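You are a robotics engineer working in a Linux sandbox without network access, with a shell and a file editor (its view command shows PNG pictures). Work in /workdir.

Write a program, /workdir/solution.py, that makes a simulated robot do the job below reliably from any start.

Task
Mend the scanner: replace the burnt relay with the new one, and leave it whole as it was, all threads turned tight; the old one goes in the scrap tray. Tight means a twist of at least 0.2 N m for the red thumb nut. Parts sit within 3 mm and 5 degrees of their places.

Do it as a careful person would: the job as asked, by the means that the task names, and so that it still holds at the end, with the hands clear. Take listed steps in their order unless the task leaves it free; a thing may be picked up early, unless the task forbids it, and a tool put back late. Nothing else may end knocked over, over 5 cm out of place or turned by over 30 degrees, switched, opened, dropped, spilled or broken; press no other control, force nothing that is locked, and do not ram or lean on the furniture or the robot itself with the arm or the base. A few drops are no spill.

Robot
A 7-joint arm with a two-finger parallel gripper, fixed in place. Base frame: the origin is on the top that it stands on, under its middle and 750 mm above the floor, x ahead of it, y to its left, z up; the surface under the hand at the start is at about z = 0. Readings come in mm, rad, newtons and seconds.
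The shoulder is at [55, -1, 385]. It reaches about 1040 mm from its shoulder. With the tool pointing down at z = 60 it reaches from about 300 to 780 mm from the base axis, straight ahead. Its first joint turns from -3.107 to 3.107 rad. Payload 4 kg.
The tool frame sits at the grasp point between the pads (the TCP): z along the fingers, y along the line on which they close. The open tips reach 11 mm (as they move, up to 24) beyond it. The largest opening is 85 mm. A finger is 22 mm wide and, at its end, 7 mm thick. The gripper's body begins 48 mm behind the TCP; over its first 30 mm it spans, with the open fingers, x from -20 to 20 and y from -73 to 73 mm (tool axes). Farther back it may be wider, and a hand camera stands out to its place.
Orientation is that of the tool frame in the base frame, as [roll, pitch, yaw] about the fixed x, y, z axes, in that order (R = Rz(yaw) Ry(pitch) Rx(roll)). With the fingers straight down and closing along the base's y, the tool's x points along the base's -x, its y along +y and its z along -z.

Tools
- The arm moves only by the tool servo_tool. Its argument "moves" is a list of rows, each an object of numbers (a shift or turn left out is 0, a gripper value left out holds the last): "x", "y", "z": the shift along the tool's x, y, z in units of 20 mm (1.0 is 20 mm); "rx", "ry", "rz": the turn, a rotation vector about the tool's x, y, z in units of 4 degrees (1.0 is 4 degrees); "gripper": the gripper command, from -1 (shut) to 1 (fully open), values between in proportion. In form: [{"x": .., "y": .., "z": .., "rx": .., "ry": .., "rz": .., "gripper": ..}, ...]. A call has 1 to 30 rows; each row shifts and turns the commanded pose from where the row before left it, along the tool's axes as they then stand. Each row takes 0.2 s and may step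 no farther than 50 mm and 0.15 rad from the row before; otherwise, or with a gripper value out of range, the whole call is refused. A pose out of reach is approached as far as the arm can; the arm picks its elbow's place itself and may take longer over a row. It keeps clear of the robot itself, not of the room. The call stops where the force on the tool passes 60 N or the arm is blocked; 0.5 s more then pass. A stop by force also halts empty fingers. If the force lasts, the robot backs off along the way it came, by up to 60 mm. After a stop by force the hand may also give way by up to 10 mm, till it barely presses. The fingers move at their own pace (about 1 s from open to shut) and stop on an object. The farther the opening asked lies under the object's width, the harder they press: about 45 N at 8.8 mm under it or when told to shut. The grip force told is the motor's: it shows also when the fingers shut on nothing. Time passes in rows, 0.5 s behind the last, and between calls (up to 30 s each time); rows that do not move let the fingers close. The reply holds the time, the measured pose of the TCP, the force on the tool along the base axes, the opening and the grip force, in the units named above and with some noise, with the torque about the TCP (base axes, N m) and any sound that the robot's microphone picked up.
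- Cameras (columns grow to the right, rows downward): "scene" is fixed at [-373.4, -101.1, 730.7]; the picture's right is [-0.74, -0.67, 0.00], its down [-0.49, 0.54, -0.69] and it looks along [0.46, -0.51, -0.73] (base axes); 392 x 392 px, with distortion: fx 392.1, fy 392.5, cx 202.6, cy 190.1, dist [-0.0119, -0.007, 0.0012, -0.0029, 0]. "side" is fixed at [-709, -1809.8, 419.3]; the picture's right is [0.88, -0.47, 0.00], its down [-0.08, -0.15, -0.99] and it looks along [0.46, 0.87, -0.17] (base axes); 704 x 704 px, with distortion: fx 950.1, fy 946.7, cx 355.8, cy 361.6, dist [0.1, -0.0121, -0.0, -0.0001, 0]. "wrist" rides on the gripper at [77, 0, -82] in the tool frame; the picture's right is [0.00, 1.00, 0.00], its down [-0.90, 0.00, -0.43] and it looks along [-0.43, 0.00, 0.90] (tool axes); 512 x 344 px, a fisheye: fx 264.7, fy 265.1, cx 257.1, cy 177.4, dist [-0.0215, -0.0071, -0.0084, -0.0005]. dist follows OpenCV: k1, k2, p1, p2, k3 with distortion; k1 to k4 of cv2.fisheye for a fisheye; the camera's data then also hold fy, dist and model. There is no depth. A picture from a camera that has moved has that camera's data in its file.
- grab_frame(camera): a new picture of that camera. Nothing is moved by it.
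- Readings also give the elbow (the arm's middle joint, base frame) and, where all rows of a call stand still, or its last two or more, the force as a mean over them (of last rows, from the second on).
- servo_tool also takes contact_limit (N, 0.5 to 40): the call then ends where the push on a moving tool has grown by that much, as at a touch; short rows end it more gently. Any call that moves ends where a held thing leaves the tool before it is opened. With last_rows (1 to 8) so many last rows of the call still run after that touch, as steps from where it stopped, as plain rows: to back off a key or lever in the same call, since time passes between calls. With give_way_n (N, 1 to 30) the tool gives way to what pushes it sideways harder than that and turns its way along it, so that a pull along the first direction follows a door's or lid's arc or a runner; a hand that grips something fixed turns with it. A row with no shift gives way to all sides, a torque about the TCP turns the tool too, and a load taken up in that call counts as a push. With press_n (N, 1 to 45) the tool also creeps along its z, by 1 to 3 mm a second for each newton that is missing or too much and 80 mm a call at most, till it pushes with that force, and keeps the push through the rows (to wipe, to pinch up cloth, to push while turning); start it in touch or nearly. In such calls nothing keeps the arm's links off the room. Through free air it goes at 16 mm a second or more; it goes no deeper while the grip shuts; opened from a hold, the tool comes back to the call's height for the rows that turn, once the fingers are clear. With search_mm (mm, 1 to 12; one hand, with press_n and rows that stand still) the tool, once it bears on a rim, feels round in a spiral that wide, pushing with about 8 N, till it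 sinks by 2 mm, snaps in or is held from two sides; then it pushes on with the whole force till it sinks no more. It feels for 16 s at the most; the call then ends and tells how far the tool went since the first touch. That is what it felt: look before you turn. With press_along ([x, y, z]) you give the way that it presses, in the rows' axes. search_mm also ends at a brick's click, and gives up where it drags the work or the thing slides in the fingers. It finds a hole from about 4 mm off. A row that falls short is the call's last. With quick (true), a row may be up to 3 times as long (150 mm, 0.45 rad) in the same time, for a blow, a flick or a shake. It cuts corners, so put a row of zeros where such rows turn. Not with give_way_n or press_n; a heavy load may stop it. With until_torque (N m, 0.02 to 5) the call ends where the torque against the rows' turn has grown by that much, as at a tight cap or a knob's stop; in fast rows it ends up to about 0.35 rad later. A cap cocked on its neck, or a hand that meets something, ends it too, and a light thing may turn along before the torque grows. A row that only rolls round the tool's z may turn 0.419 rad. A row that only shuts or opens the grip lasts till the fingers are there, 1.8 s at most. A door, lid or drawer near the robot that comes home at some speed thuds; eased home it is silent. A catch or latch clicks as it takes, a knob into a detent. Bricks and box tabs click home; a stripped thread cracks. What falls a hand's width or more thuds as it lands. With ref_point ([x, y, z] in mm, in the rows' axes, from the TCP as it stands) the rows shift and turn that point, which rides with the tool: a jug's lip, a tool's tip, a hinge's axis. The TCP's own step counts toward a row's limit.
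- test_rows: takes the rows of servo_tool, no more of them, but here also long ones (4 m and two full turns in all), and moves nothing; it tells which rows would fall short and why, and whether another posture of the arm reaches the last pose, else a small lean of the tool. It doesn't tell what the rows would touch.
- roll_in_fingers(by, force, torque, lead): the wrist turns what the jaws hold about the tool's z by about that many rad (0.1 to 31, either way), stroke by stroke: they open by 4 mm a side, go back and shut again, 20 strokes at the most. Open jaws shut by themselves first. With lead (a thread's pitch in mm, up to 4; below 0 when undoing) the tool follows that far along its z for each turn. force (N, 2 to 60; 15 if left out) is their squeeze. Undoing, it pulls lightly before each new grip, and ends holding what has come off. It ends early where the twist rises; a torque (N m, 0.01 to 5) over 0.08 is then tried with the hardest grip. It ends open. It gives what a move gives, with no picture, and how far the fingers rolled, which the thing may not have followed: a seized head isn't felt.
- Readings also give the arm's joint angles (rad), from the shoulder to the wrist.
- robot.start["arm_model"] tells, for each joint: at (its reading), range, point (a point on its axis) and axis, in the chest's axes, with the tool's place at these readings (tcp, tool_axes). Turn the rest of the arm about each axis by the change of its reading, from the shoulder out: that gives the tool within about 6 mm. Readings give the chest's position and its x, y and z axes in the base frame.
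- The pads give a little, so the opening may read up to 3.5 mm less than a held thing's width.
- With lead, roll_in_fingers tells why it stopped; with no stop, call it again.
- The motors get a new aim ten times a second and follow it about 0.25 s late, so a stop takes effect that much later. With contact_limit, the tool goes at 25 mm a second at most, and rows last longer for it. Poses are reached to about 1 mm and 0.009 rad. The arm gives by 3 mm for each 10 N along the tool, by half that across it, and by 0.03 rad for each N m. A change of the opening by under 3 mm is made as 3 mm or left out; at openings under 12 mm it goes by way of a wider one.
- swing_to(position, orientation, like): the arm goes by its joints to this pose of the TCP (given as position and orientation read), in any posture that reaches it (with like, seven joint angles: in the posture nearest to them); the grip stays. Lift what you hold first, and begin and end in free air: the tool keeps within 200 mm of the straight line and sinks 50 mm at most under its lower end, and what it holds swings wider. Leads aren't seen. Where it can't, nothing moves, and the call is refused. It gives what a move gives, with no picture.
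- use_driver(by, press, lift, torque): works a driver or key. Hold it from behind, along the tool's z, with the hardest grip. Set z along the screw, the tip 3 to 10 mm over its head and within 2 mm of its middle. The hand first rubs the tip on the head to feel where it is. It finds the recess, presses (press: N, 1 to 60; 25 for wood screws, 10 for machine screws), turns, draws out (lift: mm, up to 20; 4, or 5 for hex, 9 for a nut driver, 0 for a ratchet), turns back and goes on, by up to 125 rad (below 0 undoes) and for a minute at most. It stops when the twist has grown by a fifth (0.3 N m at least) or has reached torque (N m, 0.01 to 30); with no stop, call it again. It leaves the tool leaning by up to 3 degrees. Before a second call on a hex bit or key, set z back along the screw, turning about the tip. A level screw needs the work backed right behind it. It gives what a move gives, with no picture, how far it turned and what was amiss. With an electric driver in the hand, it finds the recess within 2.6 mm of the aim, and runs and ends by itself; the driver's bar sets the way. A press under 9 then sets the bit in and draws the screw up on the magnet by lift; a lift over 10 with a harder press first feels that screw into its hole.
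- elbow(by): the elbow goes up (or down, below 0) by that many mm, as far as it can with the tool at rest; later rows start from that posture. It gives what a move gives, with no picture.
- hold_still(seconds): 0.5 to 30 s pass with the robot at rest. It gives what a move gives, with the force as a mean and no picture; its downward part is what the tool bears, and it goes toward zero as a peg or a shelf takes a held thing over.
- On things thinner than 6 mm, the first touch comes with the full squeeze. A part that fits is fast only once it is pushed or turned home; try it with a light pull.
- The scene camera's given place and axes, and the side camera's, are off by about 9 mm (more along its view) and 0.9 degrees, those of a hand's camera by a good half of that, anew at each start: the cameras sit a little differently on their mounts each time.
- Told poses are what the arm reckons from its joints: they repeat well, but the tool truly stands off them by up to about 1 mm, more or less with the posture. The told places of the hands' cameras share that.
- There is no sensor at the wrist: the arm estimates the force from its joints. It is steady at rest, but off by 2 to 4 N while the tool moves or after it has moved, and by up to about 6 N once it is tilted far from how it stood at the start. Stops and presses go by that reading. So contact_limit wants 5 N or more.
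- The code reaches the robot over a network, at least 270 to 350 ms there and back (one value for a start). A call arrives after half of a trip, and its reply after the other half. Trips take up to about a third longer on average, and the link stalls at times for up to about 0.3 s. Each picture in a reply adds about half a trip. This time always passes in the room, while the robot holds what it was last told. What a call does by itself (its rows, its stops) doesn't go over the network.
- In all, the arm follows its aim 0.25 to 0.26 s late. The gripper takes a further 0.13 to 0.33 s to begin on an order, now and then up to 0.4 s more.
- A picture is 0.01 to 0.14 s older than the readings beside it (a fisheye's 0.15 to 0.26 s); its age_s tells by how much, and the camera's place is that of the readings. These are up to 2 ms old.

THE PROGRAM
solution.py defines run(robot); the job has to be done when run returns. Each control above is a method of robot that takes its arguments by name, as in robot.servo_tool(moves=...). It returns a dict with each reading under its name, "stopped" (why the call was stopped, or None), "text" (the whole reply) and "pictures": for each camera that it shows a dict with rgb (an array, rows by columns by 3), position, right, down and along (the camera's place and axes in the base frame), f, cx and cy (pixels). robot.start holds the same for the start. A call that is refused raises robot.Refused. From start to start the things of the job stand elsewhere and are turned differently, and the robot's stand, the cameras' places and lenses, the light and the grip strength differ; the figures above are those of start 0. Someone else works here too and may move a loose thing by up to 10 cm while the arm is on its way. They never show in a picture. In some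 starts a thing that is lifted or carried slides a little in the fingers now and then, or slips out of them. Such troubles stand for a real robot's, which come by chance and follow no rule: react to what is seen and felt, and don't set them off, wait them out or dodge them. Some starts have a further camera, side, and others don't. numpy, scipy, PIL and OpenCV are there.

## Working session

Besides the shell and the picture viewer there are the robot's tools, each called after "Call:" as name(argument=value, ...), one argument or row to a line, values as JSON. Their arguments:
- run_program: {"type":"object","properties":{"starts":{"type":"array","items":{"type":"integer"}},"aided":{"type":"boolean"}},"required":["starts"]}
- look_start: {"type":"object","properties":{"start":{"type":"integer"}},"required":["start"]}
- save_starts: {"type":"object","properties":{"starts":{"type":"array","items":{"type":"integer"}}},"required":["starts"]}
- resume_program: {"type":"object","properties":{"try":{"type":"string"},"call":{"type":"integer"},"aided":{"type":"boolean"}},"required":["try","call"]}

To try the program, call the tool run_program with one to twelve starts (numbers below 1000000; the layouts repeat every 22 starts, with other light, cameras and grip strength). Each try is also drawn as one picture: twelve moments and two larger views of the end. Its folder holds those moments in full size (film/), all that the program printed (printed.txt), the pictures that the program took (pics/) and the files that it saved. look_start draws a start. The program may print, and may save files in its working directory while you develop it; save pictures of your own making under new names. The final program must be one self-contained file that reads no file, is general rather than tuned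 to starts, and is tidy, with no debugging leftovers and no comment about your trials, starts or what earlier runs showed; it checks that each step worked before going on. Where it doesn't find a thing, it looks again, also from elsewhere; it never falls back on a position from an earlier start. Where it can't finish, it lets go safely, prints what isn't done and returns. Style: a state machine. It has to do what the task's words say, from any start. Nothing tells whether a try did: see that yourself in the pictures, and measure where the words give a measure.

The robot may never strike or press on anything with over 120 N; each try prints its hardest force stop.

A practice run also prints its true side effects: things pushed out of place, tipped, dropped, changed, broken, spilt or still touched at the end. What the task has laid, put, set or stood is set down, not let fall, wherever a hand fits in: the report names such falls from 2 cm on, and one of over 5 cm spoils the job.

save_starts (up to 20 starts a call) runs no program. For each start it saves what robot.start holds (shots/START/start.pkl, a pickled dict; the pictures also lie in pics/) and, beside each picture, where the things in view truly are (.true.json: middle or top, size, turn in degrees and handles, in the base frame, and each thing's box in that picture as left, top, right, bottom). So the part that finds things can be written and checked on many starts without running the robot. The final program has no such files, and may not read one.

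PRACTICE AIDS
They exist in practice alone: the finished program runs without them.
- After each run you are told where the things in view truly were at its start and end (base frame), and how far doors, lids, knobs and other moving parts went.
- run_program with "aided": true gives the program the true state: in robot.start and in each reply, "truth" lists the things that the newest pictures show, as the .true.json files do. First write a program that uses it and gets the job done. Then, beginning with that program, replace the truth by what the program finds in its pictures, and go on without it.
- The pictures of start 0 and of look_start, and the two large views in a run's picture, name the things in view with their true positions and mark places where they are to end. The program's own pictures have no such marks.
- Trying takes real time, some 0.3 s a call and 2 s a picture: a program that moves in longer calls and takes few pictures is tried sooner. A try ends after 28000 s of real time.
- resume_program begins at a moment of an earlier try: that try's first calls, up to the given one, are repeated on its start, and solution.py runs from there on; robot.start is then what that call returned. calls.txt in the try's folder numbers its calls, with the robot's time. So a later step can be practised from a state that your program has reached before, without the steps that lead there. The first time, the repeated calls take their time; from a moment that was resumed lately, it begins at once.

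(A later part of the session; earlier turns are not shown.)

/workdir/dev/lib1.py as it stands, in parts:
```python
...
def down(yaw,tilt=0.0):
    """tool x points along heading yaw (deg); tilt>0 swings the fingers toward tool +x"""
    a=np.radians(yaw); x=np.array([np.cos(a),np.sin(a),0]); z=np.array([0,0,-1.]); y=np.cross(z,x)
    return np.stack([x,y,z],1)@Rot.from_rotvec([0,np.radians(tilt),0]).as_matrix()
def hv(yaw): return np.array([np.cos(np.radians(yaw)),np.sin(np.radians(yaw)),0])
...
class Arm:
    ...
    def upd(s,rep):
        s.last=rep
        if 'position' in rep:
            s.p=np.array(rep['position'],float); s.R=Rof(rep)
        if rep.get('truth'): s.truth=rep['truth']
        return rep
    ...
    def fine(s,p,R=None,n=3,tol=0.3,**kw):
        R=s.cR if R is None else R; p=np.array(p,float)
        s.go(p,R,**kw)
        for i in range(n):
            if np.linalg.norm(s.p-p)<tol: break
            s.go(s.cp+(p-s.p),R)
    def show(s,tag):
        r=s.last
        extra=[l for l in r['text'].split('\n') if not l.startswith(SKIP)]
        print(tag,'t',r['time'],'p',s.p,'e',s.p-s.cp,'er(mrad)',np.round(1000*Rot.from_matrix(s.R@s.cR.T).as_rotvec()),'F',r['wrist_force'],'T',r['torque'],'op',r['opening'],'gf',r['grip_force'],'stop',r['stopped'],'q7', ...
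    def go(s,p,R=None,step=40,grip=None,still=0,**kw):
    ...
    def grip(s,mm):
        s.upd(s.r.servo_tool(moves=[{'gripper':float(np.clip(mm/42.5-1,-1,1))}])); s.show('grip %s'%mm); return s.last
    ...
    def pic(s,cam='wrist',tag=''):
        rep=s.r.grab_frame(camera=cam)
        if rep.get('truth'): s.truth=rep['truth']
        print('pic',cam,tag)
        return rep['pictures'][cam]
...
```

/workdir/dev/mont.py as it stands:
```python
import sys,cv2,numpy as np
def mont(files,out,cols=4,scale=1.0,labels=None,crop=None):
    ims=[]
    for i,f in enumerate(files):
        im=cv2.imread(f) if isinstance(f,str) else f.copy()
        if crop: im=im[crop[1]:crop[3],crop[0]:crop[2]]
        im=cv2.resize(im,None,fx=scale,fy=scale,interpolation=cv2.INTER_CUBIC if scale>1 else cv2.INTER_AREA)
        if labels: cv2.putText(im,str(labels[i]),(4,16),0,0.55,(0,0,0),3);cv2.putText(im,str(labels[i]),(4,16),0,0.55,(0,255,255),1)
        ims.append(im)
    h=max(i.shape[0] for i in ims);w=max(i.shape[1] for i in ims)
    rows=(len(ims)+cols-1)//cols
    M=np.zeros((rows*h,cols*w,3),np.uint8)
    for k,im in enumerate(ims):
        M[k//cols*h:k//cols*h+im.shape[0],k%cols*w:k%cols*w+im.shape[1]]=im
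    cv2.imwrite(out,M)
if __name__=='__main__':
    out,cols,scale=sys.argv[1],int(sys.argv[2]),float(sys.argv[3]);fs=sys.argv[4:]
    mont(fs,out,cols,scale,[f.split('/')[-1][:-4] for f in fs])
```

```bash
cd /workdir; cat runs/$(ls runs | tail -1)/printed.txt | head -20
```

```text
go t 140.8 p [321.2 245.6 123.4] e [-0.9 -0.5  0.9] er(mrad) [-1. -3.  0.] F [0.0, 0.3, -0.1] T [0.06, -0.11, -0.11] op 33.6 gf 0.0 stop None q7 -2.171 []
[1.154, 0.677, 0.562, 2.169, -0.77, 0.499, -2.171]
stroke t 146.7 p [321.2 245.9 125.6] e [-0.9 -0.2  1.1] er(mrad) [ 1. -5.  2.] F [-3.0, -0.1, 1.1] T [0.08, -0.19, -0.16] op 26.7 gf 29.1 stop None q7 1.728 []
[0.017, 1.056, -1.194, 2.128, 1.279, 1.011, 1.728] [423.0, -3.1, 596.9]
go t 147.8 p [321.2 245.9 125.6] e [-0.9 -0.2 -2.9] er(mrad) [ 1. -5. -2.] F [-1.3, 0.7, -8.0] T [0.12, -0.24, -0.17] op 26.7 gf 29.6 stop None q7 1.724 []
back t 153.6 p [321.1 245.8 124.5] e [-1.   -0.3   1.07] er(mrad) [-1. -1. -2.] F [-0.9, -0.5, 0.8] T [0.19, -0.12, 0.0] op 32.8 gf 0.1 stop None q7 -1.88 []
stroke t 159.3 p [321.2 245.7 125.3] e [-0.9  -0.4  -0.13] er(mrad) [ 4. -6.  5.] F [-0.2, -0.5, -0.2] T [0.06, 0.0, -0.06] op 24.9 gf 19.8 stop None q7 1.827 []
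[0.096, 0.909, -0.998, 2.131, 1.164, 0.81, 1.827] [388.1, 23.1, 648.1]
go t 160.4 p [321.2 245.7 125.4] e [-0.9  -0.4  -4.03] er(mrad) [ 3. -6.  3.] F [0.9, 1.5, -12.1] T [0.14, -0.06, -0.02] op 24.9 gf 20.4 stop None q7 1.826 []
back t 166.1 p [321.  245.9 124.7] e [-1.1  -0.2   0.34] er(mrad) [ 2. -3. -2.] F [-0.9, 0.7, 0.3] T [-0.05, -0.29, 0.14] op 32.8 gf 0.1 stop None q7 -1.892 []
stroke t 171.7 p [321.5 245.9 125.8] e [-0.6  -0.2  -0.56] er(mrad) [ 2. -3.  0.] F [-1.2, -0.1, 0.8] T [0.21, -0.04, -0.05] op 26.4 gf 25.9 stop None q7 1.841 []
[0.108, 0.895, -0.974, 2.129, 1.143, 0.791, 1.841] [384.2, 26.8, 652.0]
go t 172.8 p [321.5 245.9 125.8] e [-0.6  -0.2  -4.56] er(mrad) [ 1. -3.  2.] F [0.6, 1.3, -11.2] T [0.25, -0.14, 0.0] op 26.4 gf 26.2 stop None q7 1.843 []
back t 178.3 p [320.6 246.4 124.7] e [-1.5   0.3  -0.59] er(mrad) [ 0. -5. -4.] F [-1.3, 0.0, -1.0] T [0.2, -0.1, 0.03] op 33.1 gf 0.1 stop None q7 -1.866 []
stroke t 183.9 p [321.4 245.4 125.8] e [-0.7  -0.7  -1.49] er(mrad) [1. 1. 2.] F [-0.6, 0.4, 0.1] T [-0.01, -0.15, -0.04] op 24.9 gf 21.5 stop None q7 1.857 []
[0.106, 0.894, -0.97, 2.126, 1.131, 0.787, 1.857] [384.0, 26.1, 653.1]
go t 184.9 p [321.  245.4 130.3] e [-1.1  -0.7  -0.99] er(mrad) [ 0.  3. -2.] F [-0.2, 0.0, 0.2] T [-0.06, -0.12, -0.05] op 24.9 gf 21.0 stop None q7 1.864 []
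free?
pic wrist 
go t 187.2 p [321.1 245.7 150.4] e [-1.   -0.4  -0.89] er(mrad) [ 0.  3. -2.] F [-1.2, -0.6, 0.0] T [0.11, -0.32, -0.14] op 24.9 gf 21.0 stop None q7 1.915 []
```

```bash
cd /workdir; tail -3 runs/007_start2/calls.txt; cat > dev/e5.py <<'E'
def B(x,y,z=0): return np.array([60,0,z])+hv(45)*x+hv(135)*y
def run(robot):
    a=Arm(robot)
    c=np.array([395.4,294.8,0]); yaw=33.6; u=hv(yaw); v=hv(yaw+90)
    def put(p,z,op):
        a.go(p+Z*160); a.go(p+Z*(z+6)); a.go(p+Z*(z-4),step=5,contact_limit=6); a.grip(op); a.go(p+Z*160)
    a.go(a.cp+Z*20,down(yaw+270)); a.pic(tag='nut in hand')
    put(B(240,-150),24.4,40)
    n=c+88*u; az=np.degrees(np.arctan2(n[1],n[0]-60))
    a.go(n+Z*160,down(az-168),grip=38)
    a.go(n+Z*120)
    for k in range(7):
        R=a.cR
        rows=[{'gripper':18/42.5-1}]+[{'rz':-6,'z':-0.93/20/14}]*14
        if k<6: rows+=[{'gripper':38/42.5-1}]+[{'rz':6}]*14
        else: a.cR=R@Rot.from_rotvec([0,0,-np.radians(336)]).as_matrix()
        a.upd(robot.servo_tool(moves=rows)); a.cp=a.cp+Z*.93; a.show('stroke')
    a.go(a.cp+Z*5); a.go(a.cp+Z*30,step=5,contact_limit=8)
    a.go(a.cp+Z*20,down(yaw+270)); a.pic(tag='nut in hand')
    put(B(240,-220),24.4,40)
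    a.go(c-88*u+Z*135-v*20,down(yaw+270),grip=85); a.pic(tag='post')
    a.go(c-11*u+Z*135,down(yaw+180)); a.pic(tag='post top')
    a.go(c+Z*135,down(yaw),grip=30); 
    a.fine(c+Z*121); a.grip(0); a.pic(tag='shield held')
    a.go(c+Z*160,step=8,contact_limit=15); a.pic(tag='shield up')
    a.go(B(380,-140,160),down(45)); a.pic('side')
    put(B(380,-140),30,30)
    a.go(c+Z*150,down(yaw),grip=85); a.pic(tag='driver')
    a.go(c+Z*130-v*30,down(yaw+270)); a.pic(tag='driver')
    a.go(c+Z*100-v*90,down(yaw+270,-25)); a.pic(tag='driver')
    a.go(c+Z*160-v*90,down(yaw+270))
E
cat dev/lib1.py dev/e5.py > solution.py
```

```text
33 185.3 s grab_frame
34 187.2 s servo_tool
35 187.5 s grab_frame
```

Call:
resume_program(
  try="007_start2",
  call=35,
  aided=true,
)

```text
start 2: the program ran to its end; ended at 360 s after 55 calls; force stops 0; side effects: none; picture: runs/008_start2/film.png
truly, at the start (base frame, mm): relay scanner middle [395.0, 295.0, 54.0], turned 34.0 degrees; orange hold-down bar middle [395.0, 295.0, 63.0], turned 34.0 degrees; driver board middle [395.0, 295.0, 81.0], turned 34.0 degrees; shield plate middle [396.0, 295.0, 101.0], turned 34.0 degrees; blue relay middle [351.0, 265.0, 39.0], turned 34.0 degrees; blue relay middle [380.0, 285.0, 39.0], turned 34.0 degrees; new relay middle [602.0, 211.0, 8.0], turned 76.0 degrees; blue relay middle [440.0, 325.0, 39.0], turned 34.0 degrees; red thumb nut middle [322.0, 246.0, 103.0], turned 34.0 degrees; red thumb nut middle [469.0, 343.0, 103.0], turned 34.0 degrees; burnt relay middle [410.0, 305.0, 39.0], turned 34.0 degrees; scrap tray top [569.0, 505.0, 4.0], turned 60.0 degrees; scanner leaflet middle [248.0, 437.0, 133.0], turned 45.0 degrees
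truly, at the end (base frame, mm): relay scanner middle [396.0, 295.0, 54.0], turned 34.0 degrees; orange hold-down bar middle [396.0, 295.0, 63.0], turned 34.0 degrees; driver board middle [396.0, 295.0, 81.0], turned 34.0 degrees; shield plate middle [428.0, 169.0, 10.0], turned 45.0 degrees; blue relay middle [351.0, 265.0, 39.0], turned 34.0 degrees; blue relay middle [381.0, 285.0, 39.0], turned 34.0 degrees; new relay middle [602.0, 211.0, 8.0], turned 76.0 degrees; blue relay middle [440.0, 325.0, 39.0], turned 34.0 degrees; red thumb nut middle [337.0, 64.0, 8.0], turned 32.0 degrees; red thumb nut middle [384.0, 13.0, 8.0], turned -38.0 degrees; burnt relay middle [410.0, 305.0, 39.0], turned 34.0 degrees; scrap tray top [569.0, 505.0, 4.0], turned 60.0 degrees; relay holder middle [612.0, 351.0, 8.0], turned 56.0 degrees; scanner leaflet middle [248.0, 437.0, 133.0], turned 45.0 degrees; scrap tray middle [569.0, 505.0, 15.0], turned 60.0 degrees
0.9] er(mrad) [-3. -2.  4.] F [-0.9, 0.5, -0.5] T [0.02, -0.19, -0.03] op 29.9 gf 0.1 stop None q7 -0.611 []
grip 0 t 334.9 p [395.7 294.7 120.2] e [-0.6  0.4 -0.9] er(mrad) [-3. -2.  4.] F [-2.0, 1.0, -0.6] T [0.02, -0.3, -0.05] op 11.9 gf 47.6 stop None q7 -0.611 ['mean force: [-1.34, 0.61, -0.32]']
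pic wrist shield held
go t 338.0 p [395.1 295.1 160. ] e [-0.3  0.3  0. ] er(mrad) [-3. -4.  4.] F [-0.4, 0.4, -0.5] T [0.12, -0.03, -0.01] op 11.9 gf 47.9 stop None q7 -0.567 []
pic wrist shield up
go t 340.2 p [426.8 170.6 160.1] e [-0.9   0.89  0.1 ] er(mrad) [-5. -3.  7.] F [-0.7, 0.8, -0.2] T [0.02, -0.18, -0.07] op 11.9 gf 47.3 stop None q7 -0.168 []
pic side 
go t 341.9 p [426.8 170.4 159.4] e [-0.9   0.69 -0.6 ] er(mrad) [-6. -2.  6.] F [0.1, 0.2, -0.8] T [0.1, -0.07, -0.05] op 11.9 gf 47.8 stop None q7 -0.171 ['mean force: [-0.05, 0.09, -0.89]']
go t 343.6 p [427.1 169.9  35.1] e [-0.6   0.19 -0.9 ] er(mrad) [-6. -2.  6.] F [-1.4, 0.2, -0.1] T [0.17, -0.2, 0.02] op 11.9 gf 48.0 stop None q7 -0.375 []
go t 344.9 p [427.9 169.8  34.9] e [0.2  0.09 8.9 ] er(mrad) [-5. -3.  6.] F [-0.9, -0.3, 0.8] T [0.22, -0.09, 0.07] op 11.9 gf 47.8 stop stopped in row 2: the force on the tool changed by as much as was asked; the commanded pose now lies on the row's line, as far along as the tool got q7 -0.374 ["stopped in row 2: the force on the tool changed by as much as was asked; the commanded pose now lies on the row's line, as far along as the tool got"]
grip 30 t 347.4 p [427.8 169.7  34.8] e [-0.1 -0.1 -0.1] er(mrad) [ 1. -1. -0.] F [-0.7, 0.3, 0.9] T [0.08, -0.1, 0.02] op 29.9 gf 0.0 stop None q7 -0.375 ['mean force: [-0.8, 0.29, 0.91]']
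go t 349.3 p [427.8 168.7 160.2] e [ 0.1  -1.01  0.2 ] er(mrad) [ 1. -1. -0.] F [-1.5, -0.4, 0.8] T [-0.01, -0.2, 0.0] op 29.9 gf 0.1 stop None q7 -0.18 []
go t 350.9 p [395.7 294.4 150.2] e [ 0.3 -0.4  0.2] er(mrad) [-0. -0. -5.] F [-0.8, 0.2, -0.1] T [0.06, -0.24, -0.03] op 85.3 gf 0.0 stop None q7 -0.588 []
pic wrist driver
go t 355.0 p [412.2 268.9 131. ] e [ 0.2  -0.91  1.  ] er(mrad) [ 3. -0.  0.] F [-0.9, 0.0, -0.1] T [0.17, -0.23, 0.02] op 85.3 gf 0.1 stop None q7 -1.684 []
pic wrist driver
go t 357.3 p [444.8 220.2 101.1] e [-0.41  0.36  1.1 ] er(mrad) [-2.  2.  1.] F [-1.2, -0.9, 0.6] T [0.01, -0.2, -0.14] op 85.3 gf 0.0 stop None q7 -1.143 []
pic wrist driver
go t 359.6 p [445.1 219.  160.6] e [-0.11 -0.84  0.6 ] er(mrad) [ 4.  2. -1.] F [-1.4, -0.2, -0.8] T [0.2, -0.18, -0.03] op 85.3 gf 0.0 stop None q7 -1.588 []
```

```bash
cd /workdir; d=runs/$(ls runs | tail -1); cat $d/printed.txt | cut -c1-220; tail -1 $d/calls.txt; cd $d/pics; python3 /workdir/dev/mont.py /tmp/a.png 3 1.25 $(ls *wrist.png | tail -n +2); ls
```

```text
go t 196.7 p [321.3 245.6 171.5] e [0.4 0.1 1.5] er(mrad) [ 1. -4.  5.] F [-0.2, 0.2, 0.4] T [0.12, -0.06, -0.07] op 24.9 gf 21.4 stop None q7 -1.569 []
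pic wrist nut in hand
go t 199.1 p [335.5  63.6 161.8] e [-0.27 -0.04  1.8 ] er(mrad) [ 3. -4.  5.] F [-0.2, 0.4, -0.4] T [0.03, -0.13, -0.09] op 24.9 gf 20.9 stop None q7 -1.049 []
go t 200.8 p [335.9  63.7  32.2] e [0.13 0.06 1.8 ] er(mrad) [ 2. -3.  5.] F [0.4, 0.7, 0.4] T [0.07, 0.03, -0.05] op 24.9 gf 21.2 stop None q7 -0.998 []
go t 202.4 p [336.7  63.8  24.1] e [0.93 0.16 3.7 ] er(mrad) [ 3. -4.  5.] F [-1.2, -0.1, 1.9] T [0.13, -0.28, 0.06] op 24.9 gf 21.5 stop stopped in row 2: the force on the tool changed by as much as was asked; the comma
grip 40 t 203.9 p [336.4  63.7  24.1] e [-0.3 -0.1  0. ] er(mrad) [-1.  1. -0.] F [-1.7, -0.3, 1.4] T [0.17, -0.31, 0.08] op 40.0 gf 0.1 stop None q7 -0.997 ['mean force: [-1.58, -0.11, 1.6]']
go t 205.8 p [335.1  64.3 161. ] e [-0.67  0.66  1.  ] er(mrad) [0. 0. 0.] F [-0.1, 0.7, 0.2] T [0.11, -0.01, -0.14] op 40.0 gf 0.0 stop None q7 -1.012 []
go t 208.7 p [469.4 344.1 159.4] e [ 0.7  0.6 -0.6] er(mrad) [-9.  3. -5.] F [-1.1, 0.1, -0.1] T [0.04, -0.21, 0.06] op 36.8 gf 0.2 stop None q7 -2.536 []
go t 209.8 p [469.1 343.4 119.5] e [ 0.4 -0.1 -0.5] er(mrad) [-5.  3. -5.] F [-1.0, 0.5, 0.5] T [-0.06, -0.14, -0.16] op 36.8 gf 0.1 stop None q7 -2.501 []
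stroke t 221.4 p [469.4 343.9 121.2] e [0.7  0.4  0.27] er(mrad) [ -4.   1. -10.] F [-0.6, 1.0, 0.2] T [0.06, -0.17, 0.09] op 38.3 gf 0.0 stop None q7 -2.225 []
stroke t 233.4 p [468.9 343.3 121.8] e [ 0.2  -0.2  -0.06] er(mrad) [-1.  3. -6.] F [-0.8, 1.2, 0.2] T [-0.12, -0.15, 0.03] op 38.0 gf 0.0 stop None q7 -2.15 []
stroke t 245.1 p [469.1 343.9 123.6] e [0.4  0.4  0.81] er(mrad) [-4. -2. -1.] F [-1.5, 1.1, 0.4] T [-0.13, -0.26, -0.19] op 38.3 gf 0.1 stop None q7 -2.18 []
stroke t 257.0 p [469.4 343.8 125.2] e [0.7  0.3  1.48] er(mrad) [-3. -2. -3.] F [-0.1, -0.5, -0.1] T [0.13, 0.0, 0.0] op 38.0 gf 0.1 stop None q7 -2.152 []
stroke t 268.7 p [469.7 342.9 127.1] e [ 1.   -0.6   2.45] er(mrad) [ -2.  -3. -12.] F [-1.6, -0.2, -0.3] T [0.14, -0.18, 0.06] op 38.3 gf 0.0 stop None q7 -2.241 []
stroke t 280.4 p [468.7 343.1 127.9] e [ 0.   -0.4   2.32] er(mrad) [-4. -2. -8.] F [-1.4, 0.8, 0.0] T [0.08, -0.25, -0.07] op 38.0 gf 0.1 stop None q7 -2.213 []
stroke t 286.8 p [468.8 343.9 129.2] e [0.1  0.4  2.69] er(mrad) [-1.  5. -1.] F [-3.6, 0.1, 0.2] T [0.09, -0.06, 0.06] op 26.7 gf 36.6 stop None q7 2.175 []
go t 287.9 p [469.  343.6 133.7] e [0.3  0.1  2.19] er(mrad) [-2.  5. -6.] F [-2.7, 0.6, 0.2] T [0.01, -0.2, -0.03] op 26.7 gf 36.9 stop None q7 2.175 []
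go t 290.0 p [469.6 343.4 164.4] e [ 0.9  -0.1   2.89] er(mrad) [-2.  4. -6.] F [-0.7, 0.0, -0.3] T [0.03, -0.12, -0.05] op 26.7 gf 37.8 stop None q7 2.201 []
go t 299.2 p [469.  343.6 185.3] e [0.3  0.1  3.79] er(mrad) [ 1.  2. -4.] F [-1.1, -0.4, -0.6] T [0.16, -0.12, -0.03] op 26.7 gf 36.7 stop None q7 -1.74 []
pic wrist nut in hand
go t 302.4 p [383.   14.2 165.7] e [-2.27  0.06  5.7 ] er(mrad) [ 2.  4. -9.] F [-1.3, -0.7, 0.1] T [0.12, -0.19, -0.07] op 26.7 gf 36.8 stop None q7 -1.148 []
go t 304.1 p [384.1  13.8  35.2] e [-1.17 -0.34  4.8 ] er(mrad) [ 1.  2. -9.] F [-0.8, -0.2, -1.3] T [0.04, -0.22, -0.11] op 26.7 gf 36.7 stop None q7 -1.168 []
go t 305.7 p [383.2  13.8  28.2] e [-2.07 -0.34  7.8 ] er(mrad) [-0.  4. -9.] F [-0.6, -0.2, 0.8] T [0.09, -0.25, -0.07] op 26.7 gf 37.2 stop stopped in row 2: the force on the tool changed by as much as was asked; the c
grip 40 t 307.2 p [383.1  13.8  28.2] e [-0.1  0.   0. ] er(mrad) [0. 0. 0.] F [-0.5, -0.3, 0.5] T [0.1, -0.2, -0.08] op 40.3 gf 0.0 stop None q7 -1.164 ['mean force: [-0.63, -0.27, 0.52]']
go t 308.9 p [385.4  14.4 160.1] e [0.13 0.26 0.1 ] er(mrad) [-1. -3. -0.] F [-0.4, -0.2, -0.1] T [0.12, -0.18, -0.1] op 40.3 gf 0.0 stop None q7 -1.122 []
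go t 311.7 p [334.  229.5 134.7] e [ 0.83  0.06 -0.3 ] er(mrad) [-1. -1. -2.] F [0.1, -0.3, -1.3] T [0.21, 0.05, -0.09] op 85.3 gf 0.0 stop None q7 -1.676 []
pic wrist post
go t 322.2 p [385.5 289.3 134.6] e [-0.74  0.59 -0.4 ] er(mrad) [-3. -2.  5.] F [-0.4, -0.1, 0.0] T [0.15, -0.09, -0.05] op 85.3 gf 0.1 stop None q7 2.035 []
pic wrist post top
go t 328.7 p [394.5 295.  134.3] e [-0.9  0.2 -0.7] er(mrad) [-3. -2.  2.] F [-0.6, 0.3, 0.9] T [0.0, -0.18, 0.03] op 29.9 gf 0.0 stop None q7 -0.604 []
go t 329.8 p [394.7 294.9 119.9] e [-0.7  0.1 -1.1] er(mrad) [-3. -2.  4.] F [-1.2, 0.2, 0.1] T [0.06, -0.25, 0.01] op 29.9 gf 0.0 stop None q7 -0.613 []
go t 330.9 p [395.9 294.4 121.7] e [-0.2 -0.3 -0.4] er(mrad) [-3. -2.  4.] F [-0.6, 0.1, 0.8] T [0.07, -0.12, -0.04] op 29.9 gf 0.1 stop None q7 -0.609 []
go t 332.0 p [394.7 295.6 121.3] e [-0.9  0.5 -0.1] er(mrad) [-4. -3.  4.] F [0.1, 0.4, -0.3] T [0.06, -0.09, -0.03] op 29.9 gf 0.0 stop None q7 -0.613 []
go t 333.1 p [395.9 294.5 120.2] e [-0.4  0.2 -0.9] er(mrad) [-3. -2.  4.] F [-0.9, 0.5, -0.5] T [0.02, -0.19, -0.03] op 29.9 gf 0.1 stop None q7 -0.611 []
grip 0 t 334.9 p [395.7 294.7 120.2] e [-0.6  0.4 -0.9] er(mrad) [-3. -2.  4.] F [-2.0, 1.0, -0.6] T [0.02, -0.3, -0.05] op 11.9 gf 47.6 stop None q7 -0.611 ['mean force: [-1.34, 0.61, -0.32]']
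pic wrist shield held
go t 338.0 p [395.1 295.1 160. ] e [-0.3  0.3  0. ] er(mrad) [-3. -4.  4.] F [-0.4, 0.4, -0.5] T [0.12, -0.03, -0.01] op 11.9 gf 47.9 stop None q7 -0.567 []
pic wrist shield up
go t 340.2 p [426.8 170.6 160.1] e [-0.9   0.89  0.1 ] er(mrad) [-5. -3.  7.] F [-0.7, 0.8, -0.2] T [0.02, -0.18, -0.07] op 11.9 gf 47.3 stop None q7 -0.168 []
pic side 
go t 341.9 p [426.8 170.4 159.4] e [-0.9   0.69 -0.6 ] er(mrad) [-6. -2.  6.] F [0.1, 0.2, -0.8] T [0.1, -0.07, -0.05] op 11.9 gf 47.8 stop None q7 -0.171 ['mean force: [-0.05, 0.09, -0.89]']
go t 343.6 p [427.1 169.9  35.1] e [-0.6   0.19 -0.9 ] er(mrad) [-6. -2.  6.] F [-1.4, 0.2, -0.1] T [0.17, -0.2, 0.02] op 11.9 gf 48.0 stop None q7 -0.375 []
go t 344.9 p [427.9 169.8  34.9] e [0.2  0.09 8.9 ] er(mrad) [-5. -3.  6.] F [-0.9, -0.3, 0.8] T [0.22, -0.09, 0.07] op 11.9 gf 47.8 stop stopped in row 2: the force on the tool changed by as much as was asked; the comma
grip 30 t 347.4 p [427.8 169.7  34.8] e [-0.1 -0.1 -0.1] er(mrad) [ 1. -1. -0.] F [-0.7, 0.3, 0.9] T [0.08, -0.1, 0.02] op 29.9 gf 0.0 stop None q7 -0.375 ['mean force: [-0.8, 0.29, 0.91]']
go t 349.3 p [427.8 168.7 160.2] e [ 0.1  -1.01  0.2 ] er(mrad) [ 1. -1. -0.] F [-1.5, -0.4, 0.8] T [-0.01, -0.2, 0.0] op 29.9 gf 0.1 stop None q7 -0.18 []
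go t 350.9 p [395.7 294.4 150.2] e [ 0.3 -0.4  0.2] er(mrad) [-0. -0. -5.] F [-0.8, 0.2, -0.1] T [0.06, -0.24, -0.03] op 85.3 gf 0.0 stop None q7 -0.588 []
pic wrist driver
go t 355.0 p [412.2 268.9 131. ] e [ 0.2  -0.91  1.  ] er(mrad) [ 3. -0.  0.] F [-0.9, 0.0, -0.1] T [0.17, -0.23, 0.02] op 85.3 gf 0.1 stop None q7 -1.684 []
pic wrist driver
go t 357.3 p [444.8 220.2 101.1] e [-0.41  0.36  1.1 ] er(mrad) [-2.  2.  1.] F [-1.2, -0.9, 0.6] T [0.01, -0.2, -0.14] op 85.3 gf 0.0 stop None q7 -1.143 []
pic wrist driver
go t 359.6 p [445.1 219.  160.6] e [-0.11 -0.84  0.6 ] er(mrad) [ 4.  2. -1.] F [-1.4, -0.2, -0.8] T [0.2, -0.18, -0.03] op 85.3 gf 0.0 stop None q7 -1.588 []
90 359.6 s servo_tool
049_wrist.json
049_wrist.png
053_wrist.json
053_wrist.png
078_wrist.json
078_wrist.png
085_wrist.json
085_wrist.png
089_wrist.json
089_wrist.png
096_wrist.json
096_wrist.png
099_wrist.json
099_wrist.png
101_side.json
101_side.png
108_wrist.json
108_wrist.png
110_wrist.json
110_wrist.png
113_wrist.json
113_wrist.png
```

View /tmp/a.png

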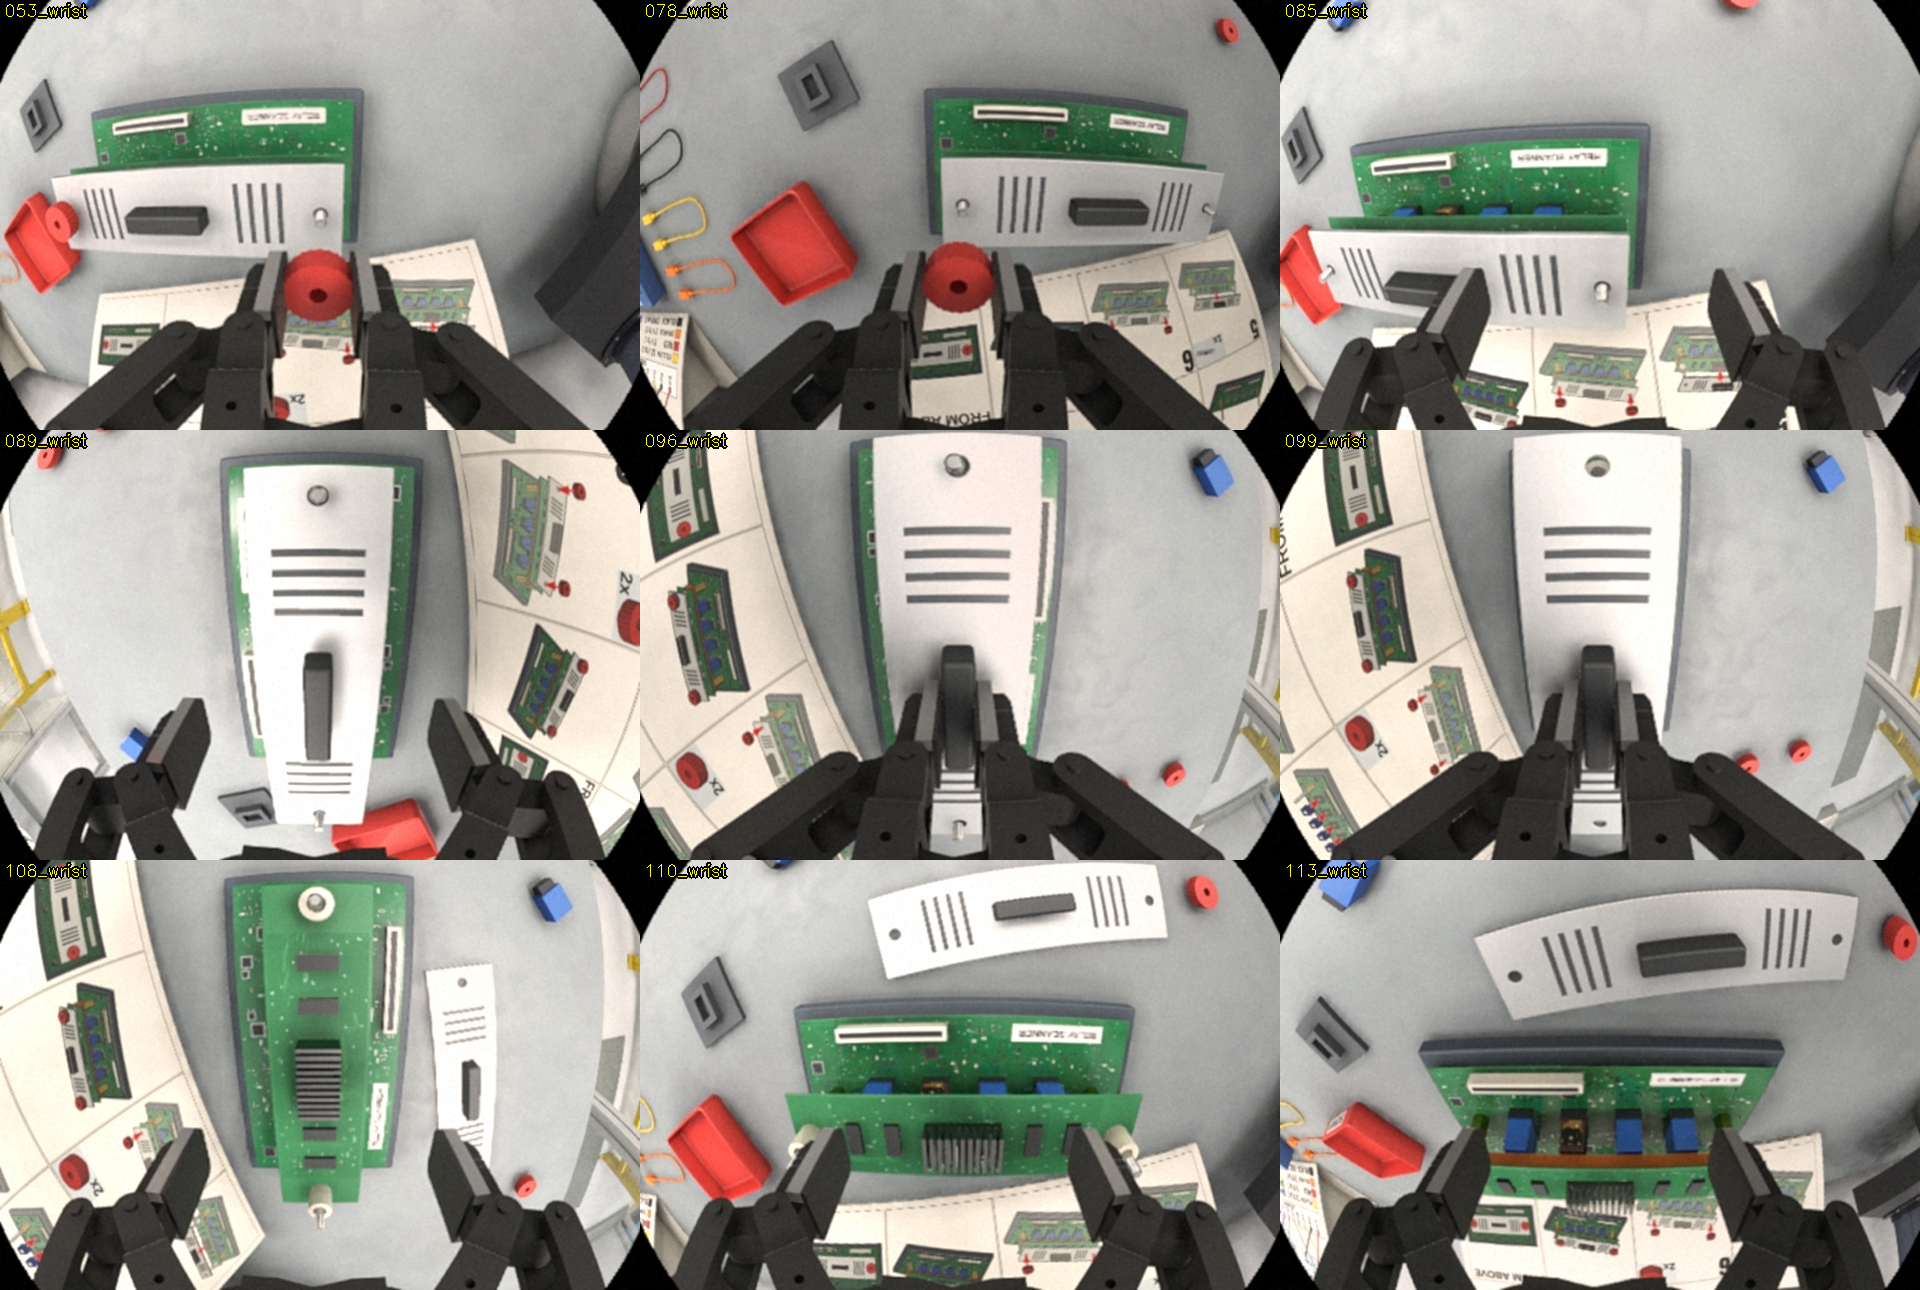

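```bash
cd /workdir; python3 - <<'E'
s=open('dev/lib1.py').read()
s=s.replace("print(tag,'t',r['time'],'p',s.p,'e',s.p-s.cp,'er(mrad)',np.round(1000*Rot.from_matrix(s.R@s.cR.T).as_rotvec()),'F',r['wrist_force'],'T',r['torque'],'op',r['opening'],'gf',r['grip_force'],'stop',r['stopped'],'q7',r['joint angles'][6],extra)",
"print(tag,r['time'],s.p,'e',np.round(s.p-s.cp,1),np.round(1000*Rot.from_matrix(s.R@s.cR.T).as_rotvec()),'F',r['wrist_force'],'op',r['opening'],r['grip_force'],*[e[:70] for e in extra if not e.startswith('mean')])")
open('dev/lib1.py','w').write(s)
E
cat > dev/e6.py <<'E'
def B(x,y,z=0): return np.array([60,0,z])+hv(45)*x+hv(135)*y
def run(robot):
    a=Arm(robot)
    c=np.array([395.6,294.8,0]); yaw=33.6; u=hv(yaw); v=hv(yaw+90)
    def put(p,z,op,R=None):
        a.go(p+Z*170,R); a.go(p+Z*(z+6)); a.go(p+Z*(z-4),step=5,contact_limit=6); a.grip(op); a.go(p+Z*150,grip=None)
    a.go(c+Z*140,down(yaw),grip=36); a.go(c+Z*101); a.grip(0); a.pic(tag='driver held')
    a.go(c+Z*150,step=8,contact_limit=15); a.pic(tag='driver up')
    put(B(390,-215),30,36,down(45))
    a.go(c+Z*140,down(yaw),grip=85); a.pic(tag='bar')
    a.go(c+Z*130-v*30,down(yaw+270)); a.pic(tag='bar')
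    a.go(c+Z*140,down(yaw),grip=38); a.go(c+Z*81); a.grip(0); a.pic(tag='bar held')
    a.go(c+Z*145,step=8,contact_limit=15); a.pic(tag='bar up')
    put(B(400,-275),26,38,down(45))
    a.go(c+Z*140,down(yaw),grip=85); a.pic(tag='relays')
    r=c+18*u
    a.go(r+Z*130,down(yaw+180),grip=42); a.go(r+Z*60); a.pic(tag='relay'); a.grip(0); a.pic(tag='relay held')
    for k in range(7): a.go(a.cp+Z*2)
    a.go(r+Z*140); a.pic(tag='relay up')
    t=np.array([569,505,0]); put(t,34,42,down(60))
    a.go(r+Z*140,down(yaw+180),grip=85); a.go(r+Z*90); a.pic(tag='socket')
    a.go(r+Z*130); a.go(r+Z*130+v*60,down(yaw+270)); a.go(r+Z*100+v*40); a.pic(tag='socket'); a.go(r+Z*170+v*40)
    a.go(B(420,-200,200),down(45)); a.pic(tag='parts')
E
cat dev/lib1.py dev/e6.py > solution.py
```

```text
(no output)
```

Call:
resume_program(
  try="008_start2",
  call=90,
  aided=true,
)

```text
start 2: the program ran to its end; ended at 464 s after 58 calls; force stops 0; side effects: none; picture: runs/009_start2/film.png
truly, at the start (base frame, mm): relay scanner middle [395.0, 295.0, 54.0], turned 34.0 degrees; orange hold-down bar middle [395.0, 295.0, 63.0], turned 34.0 degrees; driver board middle [395.0, 295.0, 81.0], turned 34.0 degrees; shield plate middle [396.0, 295.0, 101.0], turned 34.0 degrees; blue relay middle [351.0, 265.0, 39.0], turned 34.0 degrees; blue relay middle [380.0, 285.0, 39.0], turned 34.0 degrees; new relay middle [602.0, 211.0, 8.0], turned 76.0 degrees; blue relay middle [440.0, 325.0, 39.0], turned 34.0 degrees; red thumb nut middle [322.0, 246.0, 103.0], turned 34.0 degrees; red thumb nut middle [469.0, 343.0, 103.0], turned 34.0 degrees; burnt relay middle [410.0, 305.0, 39.0], turned 34.0 degrees; scrap tray top [569.0, 505.0, 4.0], turned 60.0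 degrees; scanner leaflet middle [248.0, 437.0, 133.0], turned 45.0 degrees
truly, at the end (base frame, mm): relay scanner middle [396.0, 295.0, 54.0], turned 34.0 degrees; orange hold-down bar middle [538.0, 87.0, 8.0], turned 45.0 degrees; driver board middle [489.0, 123.0, 10.0], turned 45.0 degrees; shield plate middle [428.0, 169.0, 10.0], turned 45.0 degrees; blue relay middle [351.0, 265.0, 39.0], turned 34.0 degrees; blue relay middle [381.0, 285.0, 39.0], turned 34.0 degrees; new relay middle [602.0, 211.0, 8.0], turned 76.0 degrees; blue relay middle [440.0, 325.0, 39.0], turned 34.0 degrees; red thumb nut middle [337.0, 64.0, 8.0], turned 32.0 degrees; red thumb nut middle [384.0, 13.0, 8.0], turned -38.0 degrees; burnt relay middle [572.0, 506.0, 20.0], turned -120.0 degrees; scrap tray top [569.0, 505.0, 4.0], turned 60.0 degrees; relay holder middle [612.0, 351.0, 8.0], turned 56.0 degrees; scanner leaflet middle [248.0, 437.0, 133.0], turned 45.0 degrees; scrap tray middle [569.0, 505.0, 15.0], turned 60.0 degrees
0. 0. 0.] F [-0.8, 0.8, 0.3] op 38.0 0.1
go 406.9 [394.9 295.3 139.7] e [-0.7  0.5 -0.3] [-5.  1. -1.] F [-0.6, 0.8, 0.2] op 85.3 0.0
pic wrist relays
go 413.3 [410.4 305.4 129.4] e [-0.2  0.6 -0.6] [-2.  1.  0.] F [-0.3, -0.3, 0.2] op 42.0 0.0
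go 414.6 [410.9 304.9  59.2] e [ 0.3  0.1 -0.8] [-5.  1. -2.] F [-0.7, -0.3, 1.1] op 42.0 0.2
pic wrist relay
grip 0 416.9 [410.6 305.4  60. ] e [0.  0.6 0. ] [-3. -2. -2.] F [-0.9, -0.3, 0.5] op 28.1 47.5
pic wrist relay held
go 418.7 [410.6 305.4  60. ] e [ 0.   0.6 -2. ] [-3. -2. -2.] F [0.2, 0.5, -4.9] op 28.1 47.7
go 419.8 [410.7 305.4  61. ] e [ 0.1  0.6 -3. ] [-3. -2. -4.] F [1.0, 0.5, -8.8] op 28.1 48.0
go 420.8 [410.6 305.3  62.8] e [ 0.   0.5 -3.2] [-3. -2. -4.] F [-0.1, 0.1, -7.8] op 28.1 47.9
go 422.1 [410.5 305.4  67.7] e [-0.1  0.6 -0.3] [-4. -0. -4.] F [-1.9, 0.1, 1.3] op 28.1 47.8 heard: pop
go 423.1 [410.6 305.4  69.6] e [ 0.   0.6 -0.4] [-3. -2. -2.] F [-0.9, 0.3, 0.0] op 28.1 47.8
go 424.2 [410.6 305.4  71.7] e [ 0.   0.6 -0.3] [-3. -2. -2.] F [-1.3, 0.4, -0.4] op 28.1 47.5
go 425.3 [410.2 305.6  73.6] e [-0.4  0.8 -0.4] [-3. -2. -2.] F [-1.3, 0.6, 0.1] op 28.1 47.7
go 426.8 [410.6 305.7 139.8] e [ 0.   0.9 -0.2] [-4. -0. -2.] F [-0.9, 0.5, 0.4] op 28.1 47.6
pic wrist relay up
go 432.6 [568.6 505.8 168.3] e [-0.4  0.8 -1.7] [-5. -4.  4.] F [-1.3, 0.7, 0.1] op 28.1 47.6
go 434.3 [570.1 505.5  40.1] e [1.1 0.5 0.1] [-2. -3.  4.] F [-0.8, 1.0, 2.6] op 28.1 48.1
go 435.7 [569.5 505.3  40.5] e [ 0.5  0.3 10.5] [-2. -3.  4.] F [-1.0, 1.0, 1.5] op 28.1 47.7 stopped in row 2: the force on the tool changed by as much as was aske
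grip 42 437.1 [569.4 505.2  40.2] e [-0.1 -0.1 -0.3] [-2.  1. -0.] F [-1.3, 0.7, 0.5] op 41.5 0.0
go 438.6 [568.4 505.2 149.3] e [-0.6  0.2 -0.7] [0. 0. 0.] F [-0.8, 0.1, -0.2] op 41.5 0.0
go 443.9 [409.1 305.3 139.3] e [-1.5  0.5 -0.7] [ 1.  5. -4.] F [-0.8, 0.0, -0.5] op 85.3 0.1
go 445.3 [409.4 305.7  89.3] e [-1.2  0.9 -0.7] [ 1.  4. -6.] F [-1.7, 1.2, -0.1] op 85.3 0.0
pic wrist socket
go 447.0 [410.  305.  129.5] e [-0.6  0.2 -0.5] [ 2.  4. -6.] F [-1.0, -0.3, 0.4] op 85.3 0.2
go 456.3 [376.7 355.6 129.5] e [-0.7  0.9 -0.5] [ 2.  4. -5.] F [-0.4, 0.9, 0.4] op 85.3 0.1
go 457.4 [387.6 339.1  99.2] e [-0.9  1.  -0.8] [ 3.  4. -7.] F [-1.2, 0.1, 0.8] op 85.3 0.1
pic wrist socket
go 459.5 [387.6 339.  169.8] e [-0.9  0.9 -0.2] [ 3.  3. -7.] F [-0.9, -0.1, 0.3] op 85.3 0.1
go 463.2 [496.7 154.9 198.9] e [-1.7 -0.7 -1.1] [ 2.  3. -8.] F [-0.5, 0.4, 1.0] op 85.3 0.0
pic wrist parts
```

```bash
cd /workdir; d=runs/$(ls runs | tail -1); cat $d/printed.txt | cut -c1-220 | head -48; tail -1 $d/calls.txt; cd $d/pics; python3 /workdir/dev/mont.py /tmp/a.png 3 1.25 $(ls *wrist.png | tail -n +3)
```

```text
go 362.9 [394.8 294.6 139.1] e [-0.8 -0.2 -0.9] [-2. -6.  6.] F [-0.7, -0.1, 0.0] op 36.5 0.0
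go 364.0 [395.2 295.2 100.3] e [-0.4  0.4 -0.7] [-4. -5.  2.] F [-1.3, 1.4, 0.1] op 36.5 0.0
grip 0 365.7 [395.1 295.  100.4] e [-0.5  0.2 -0.6] [-3. -6.  2.] F [-0.3, 1.6, 1.1] op 22.0 47.6
pic wrist driver held
go 369.1 [395.  294.4 149.5] e [-0.6 -0.4 -0.5] [-3. -6.  2.] F [-1.3, 1.5, -0.8] op 22.0 47.9
pic wrist driver up
go 371.5 [487.8 123.8 169.4] e [ 0.   0.1 -0.6] [ 2. -1.  6.] F [-1.1, 1.1, -0.4] op 22.0 47.6
go 373.2 [488.8 124.   35.7] e [ 1.   0.3 -0.3] [ 2. -4.  4.] F [-1.4, 0.5, 0.1] op 22.0 47.8
go 374.7 [488.2 123.4  29.7] e [ 0.4 -0.3  3.7] [ 2. -4.  4.] F [-1.5, 0.8, -0.3] op 22.0 47.8 stopped in row 2: the force on the tool changed by as much as was aske
grip 36 376.2 [488.3 124.4  29.5] e [ 0.1  1.  -0.2] [-1.  1. -0.] F [-1.3, 0.8, -0.1] op 36.0 0.2
go 378.0 [487.6 124.2 150.6] e [-0.2  0.5  0.6] [-1. -1. -0.] F [-1.3, 0.4, -0.3] op 36.0 0.1
go 380.0 [395.1 295.2 139.5] e [-0.5  0.4 -0.5] [-6. -1.  2.] F [-1.2, 0.4, 0.2] op 85.3 0.0
pic wrist bar
go 384.0 [412.3 270.7 130. ] e [0.1 0.9 0. ] [-0.  0.  3.] F [-0.9, 0.9, 0.2] op 85.3 0.0
pic wrist bar
go 388.1 [395.3 295.4 139.9] e [-0.3  0.6 -0.1] [-2. -4.  2.] F [-0.2, -0.4, 0.3] op 38.3 0.1
go 389.4 [395.9 295.7  80.9] e [ 0.3  0.9 -0.1] [-0. -3. -1.] F [-0.3, 0.2, 1.4] op 38.3 0.0
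grip 0 391.0 [395.6 295.2  81.1] e [0.  0.4 0.1] [-2. -4.  1.] F [-1.1, 1.2, -0.5] op 22.0 48.1
pic wrist bar held
go 395.0 [395.6 295.9 145. ] e [0.  1.1 0. ] [-1. -5. -1.] F [-1.0, -0.1, -0.2] op 22.0 47.6
pic wrist bar up
go 397.8 [537.4  89.4 170.2] e [0.1 1.  0.2] [-2.  4.  2.] F [-0.3, 1.1, 0.0] op 22.0 47.8
go 399.6 [538.   89.2  33. ] e [0.7 0.8 1. ] [-3.  0. -0.] F [-0.9, 0.4, 1.1] op 22.0 47.5
go 401.2 [537.7  89.   26.4] e [0.4 0.6 4.4] [0. 0. 4.] F [-0.3, -0.3, 0.2] op 22.0 47.9 stopped in row 2: the force on the tool changed by as much as was aske
grip 38 402.8 [537.5  88.9  26.4] e [-0.2 -0.1  0. ] [ 0. -0. -2.] F [-1.8, 0.2, 0.2] op 38.0 0.1
go 404.7 [536.2  88.4 150.1] e [-1.1  0.   0.1] [0. 0. 0.] F [-0.8, 0.8, 0.3] op 38.0 0.1
go 406.9 [394.9 295.3 139.7] e [-0.7  0.5 -0.3] [-5.  1. -1.] F [-0.6, 0.8, 0.2] op 85.3 0.0
pic wrist relays
go 413.3 [410.4 305.4 129.4] e [-0.2  0.6 -0.6] [-2.  1.  0.] F [-0.3, -0.3, 0.2] op 42.0 0.0
go 414.6 [410.9 304.9  59.2] e [ 0.3  0.1 -0.8] [-5.  1. -2.] F [-0.7, -0.3, 1.1] op 42.0 0.2
pic wrist relay
grip 0 416.9 [410.6 305.4  60. ] e [0.  0.6 0. ] [-3. -2. -2.] F [-0.9, -0.3, 0.5] op 28.1 47.5
pic wrist relay held
go 418.7 [410.6 305.4  60. ] e [ 0.   0.6 -2. ] [-3. -2. -2.] F [0.2, 0.5, -4.9] op 28.1 47.7
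go 419.8 [410.7 305.4  61. ] e [ 0.1  0.6 -3. ] [-3. -2. -4.] F [1.0, 0.5, -8.8] op 28.1 48.0
go 420.8 [410.6 305.3  62.8] e [ 0.   0.5 -3.2] [-3. -2. -4.] F [-0.1, 0.1, -7.8] op 28.1 47.9
go 422.1 [410.5 305.4  67.7] e [-0.1  0.6 -0.3] [-4. -0. -4.] F [-1.9, 0.1, 1.3] op 28.1 47.8 heard: pop
go 423.1 [410.6 305.4  69.6] e [ 0.   0.6 -0.4] [-3. -2. -2.] F [-0.9, 0.3, 0.0] op 28.1 47.8
go 424.2 [410.6 305.4  71.7] e [ 0.   0.6 -0.3] [-3. -2. -2.] F [-1.3, 0.4, -0.4] op 28.1 47.5
go 425.3 [410.2 305.6  73.6] e [-0.4  0.8 -0.4] [-3. -2. -2.] F [-1.3, 0.6, 0.1] op 28.1 47.7
go 426.8 [410.6 305.7 139.8] e [ 0.   0.9 -0.2] [-4. -0. -2.] F [-0.9, 0.5, 0.4] op 28.1 47.6
pic wrist relay up
go 432.6 [568.6 505.8 168.3] e [-0.4  0.8 -1.7] [-5. -4.  4.] F [-1.3, 0.7, 0.1] op 28.1 47.6
go 434.3 [570.1 505.5  40.1] e [1.1 0.5 0.1] [-2. -3.  4.] F [-0.8, 1.0, 2.6] op 28.1 48.1
go 435.7 [569.5 505.3  40.5] e [ 0.5  0.3 10.5] [-2. -3.  4.] F [-1.0, 1.0, 1.5] op 28.1 47.7 stopped in row 2: the force on the tool changed by as much as was aske
grip 42 437.1 [569.4 505.2  40.2] e [-0.1 -0.1 -0.3] [-2.  1. -0.] F [-1.3, 0.7, 0.5] op 41.5 0.0
go 438.6 [568.4 505.2 149.3] e [-0.6  0.2 -0.7] [0. 0. 0.] F [-0.8, 0.1, -0.2] op 41.5 0.0
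go 443.9 [409.1 305.3 139.3] e [-1.5  0.5 -0.7] [ 1.  5. -4.] F [-0.8, 0.0, -0.5] op 85.3 0.1
148 463.6 s grab_frame
```

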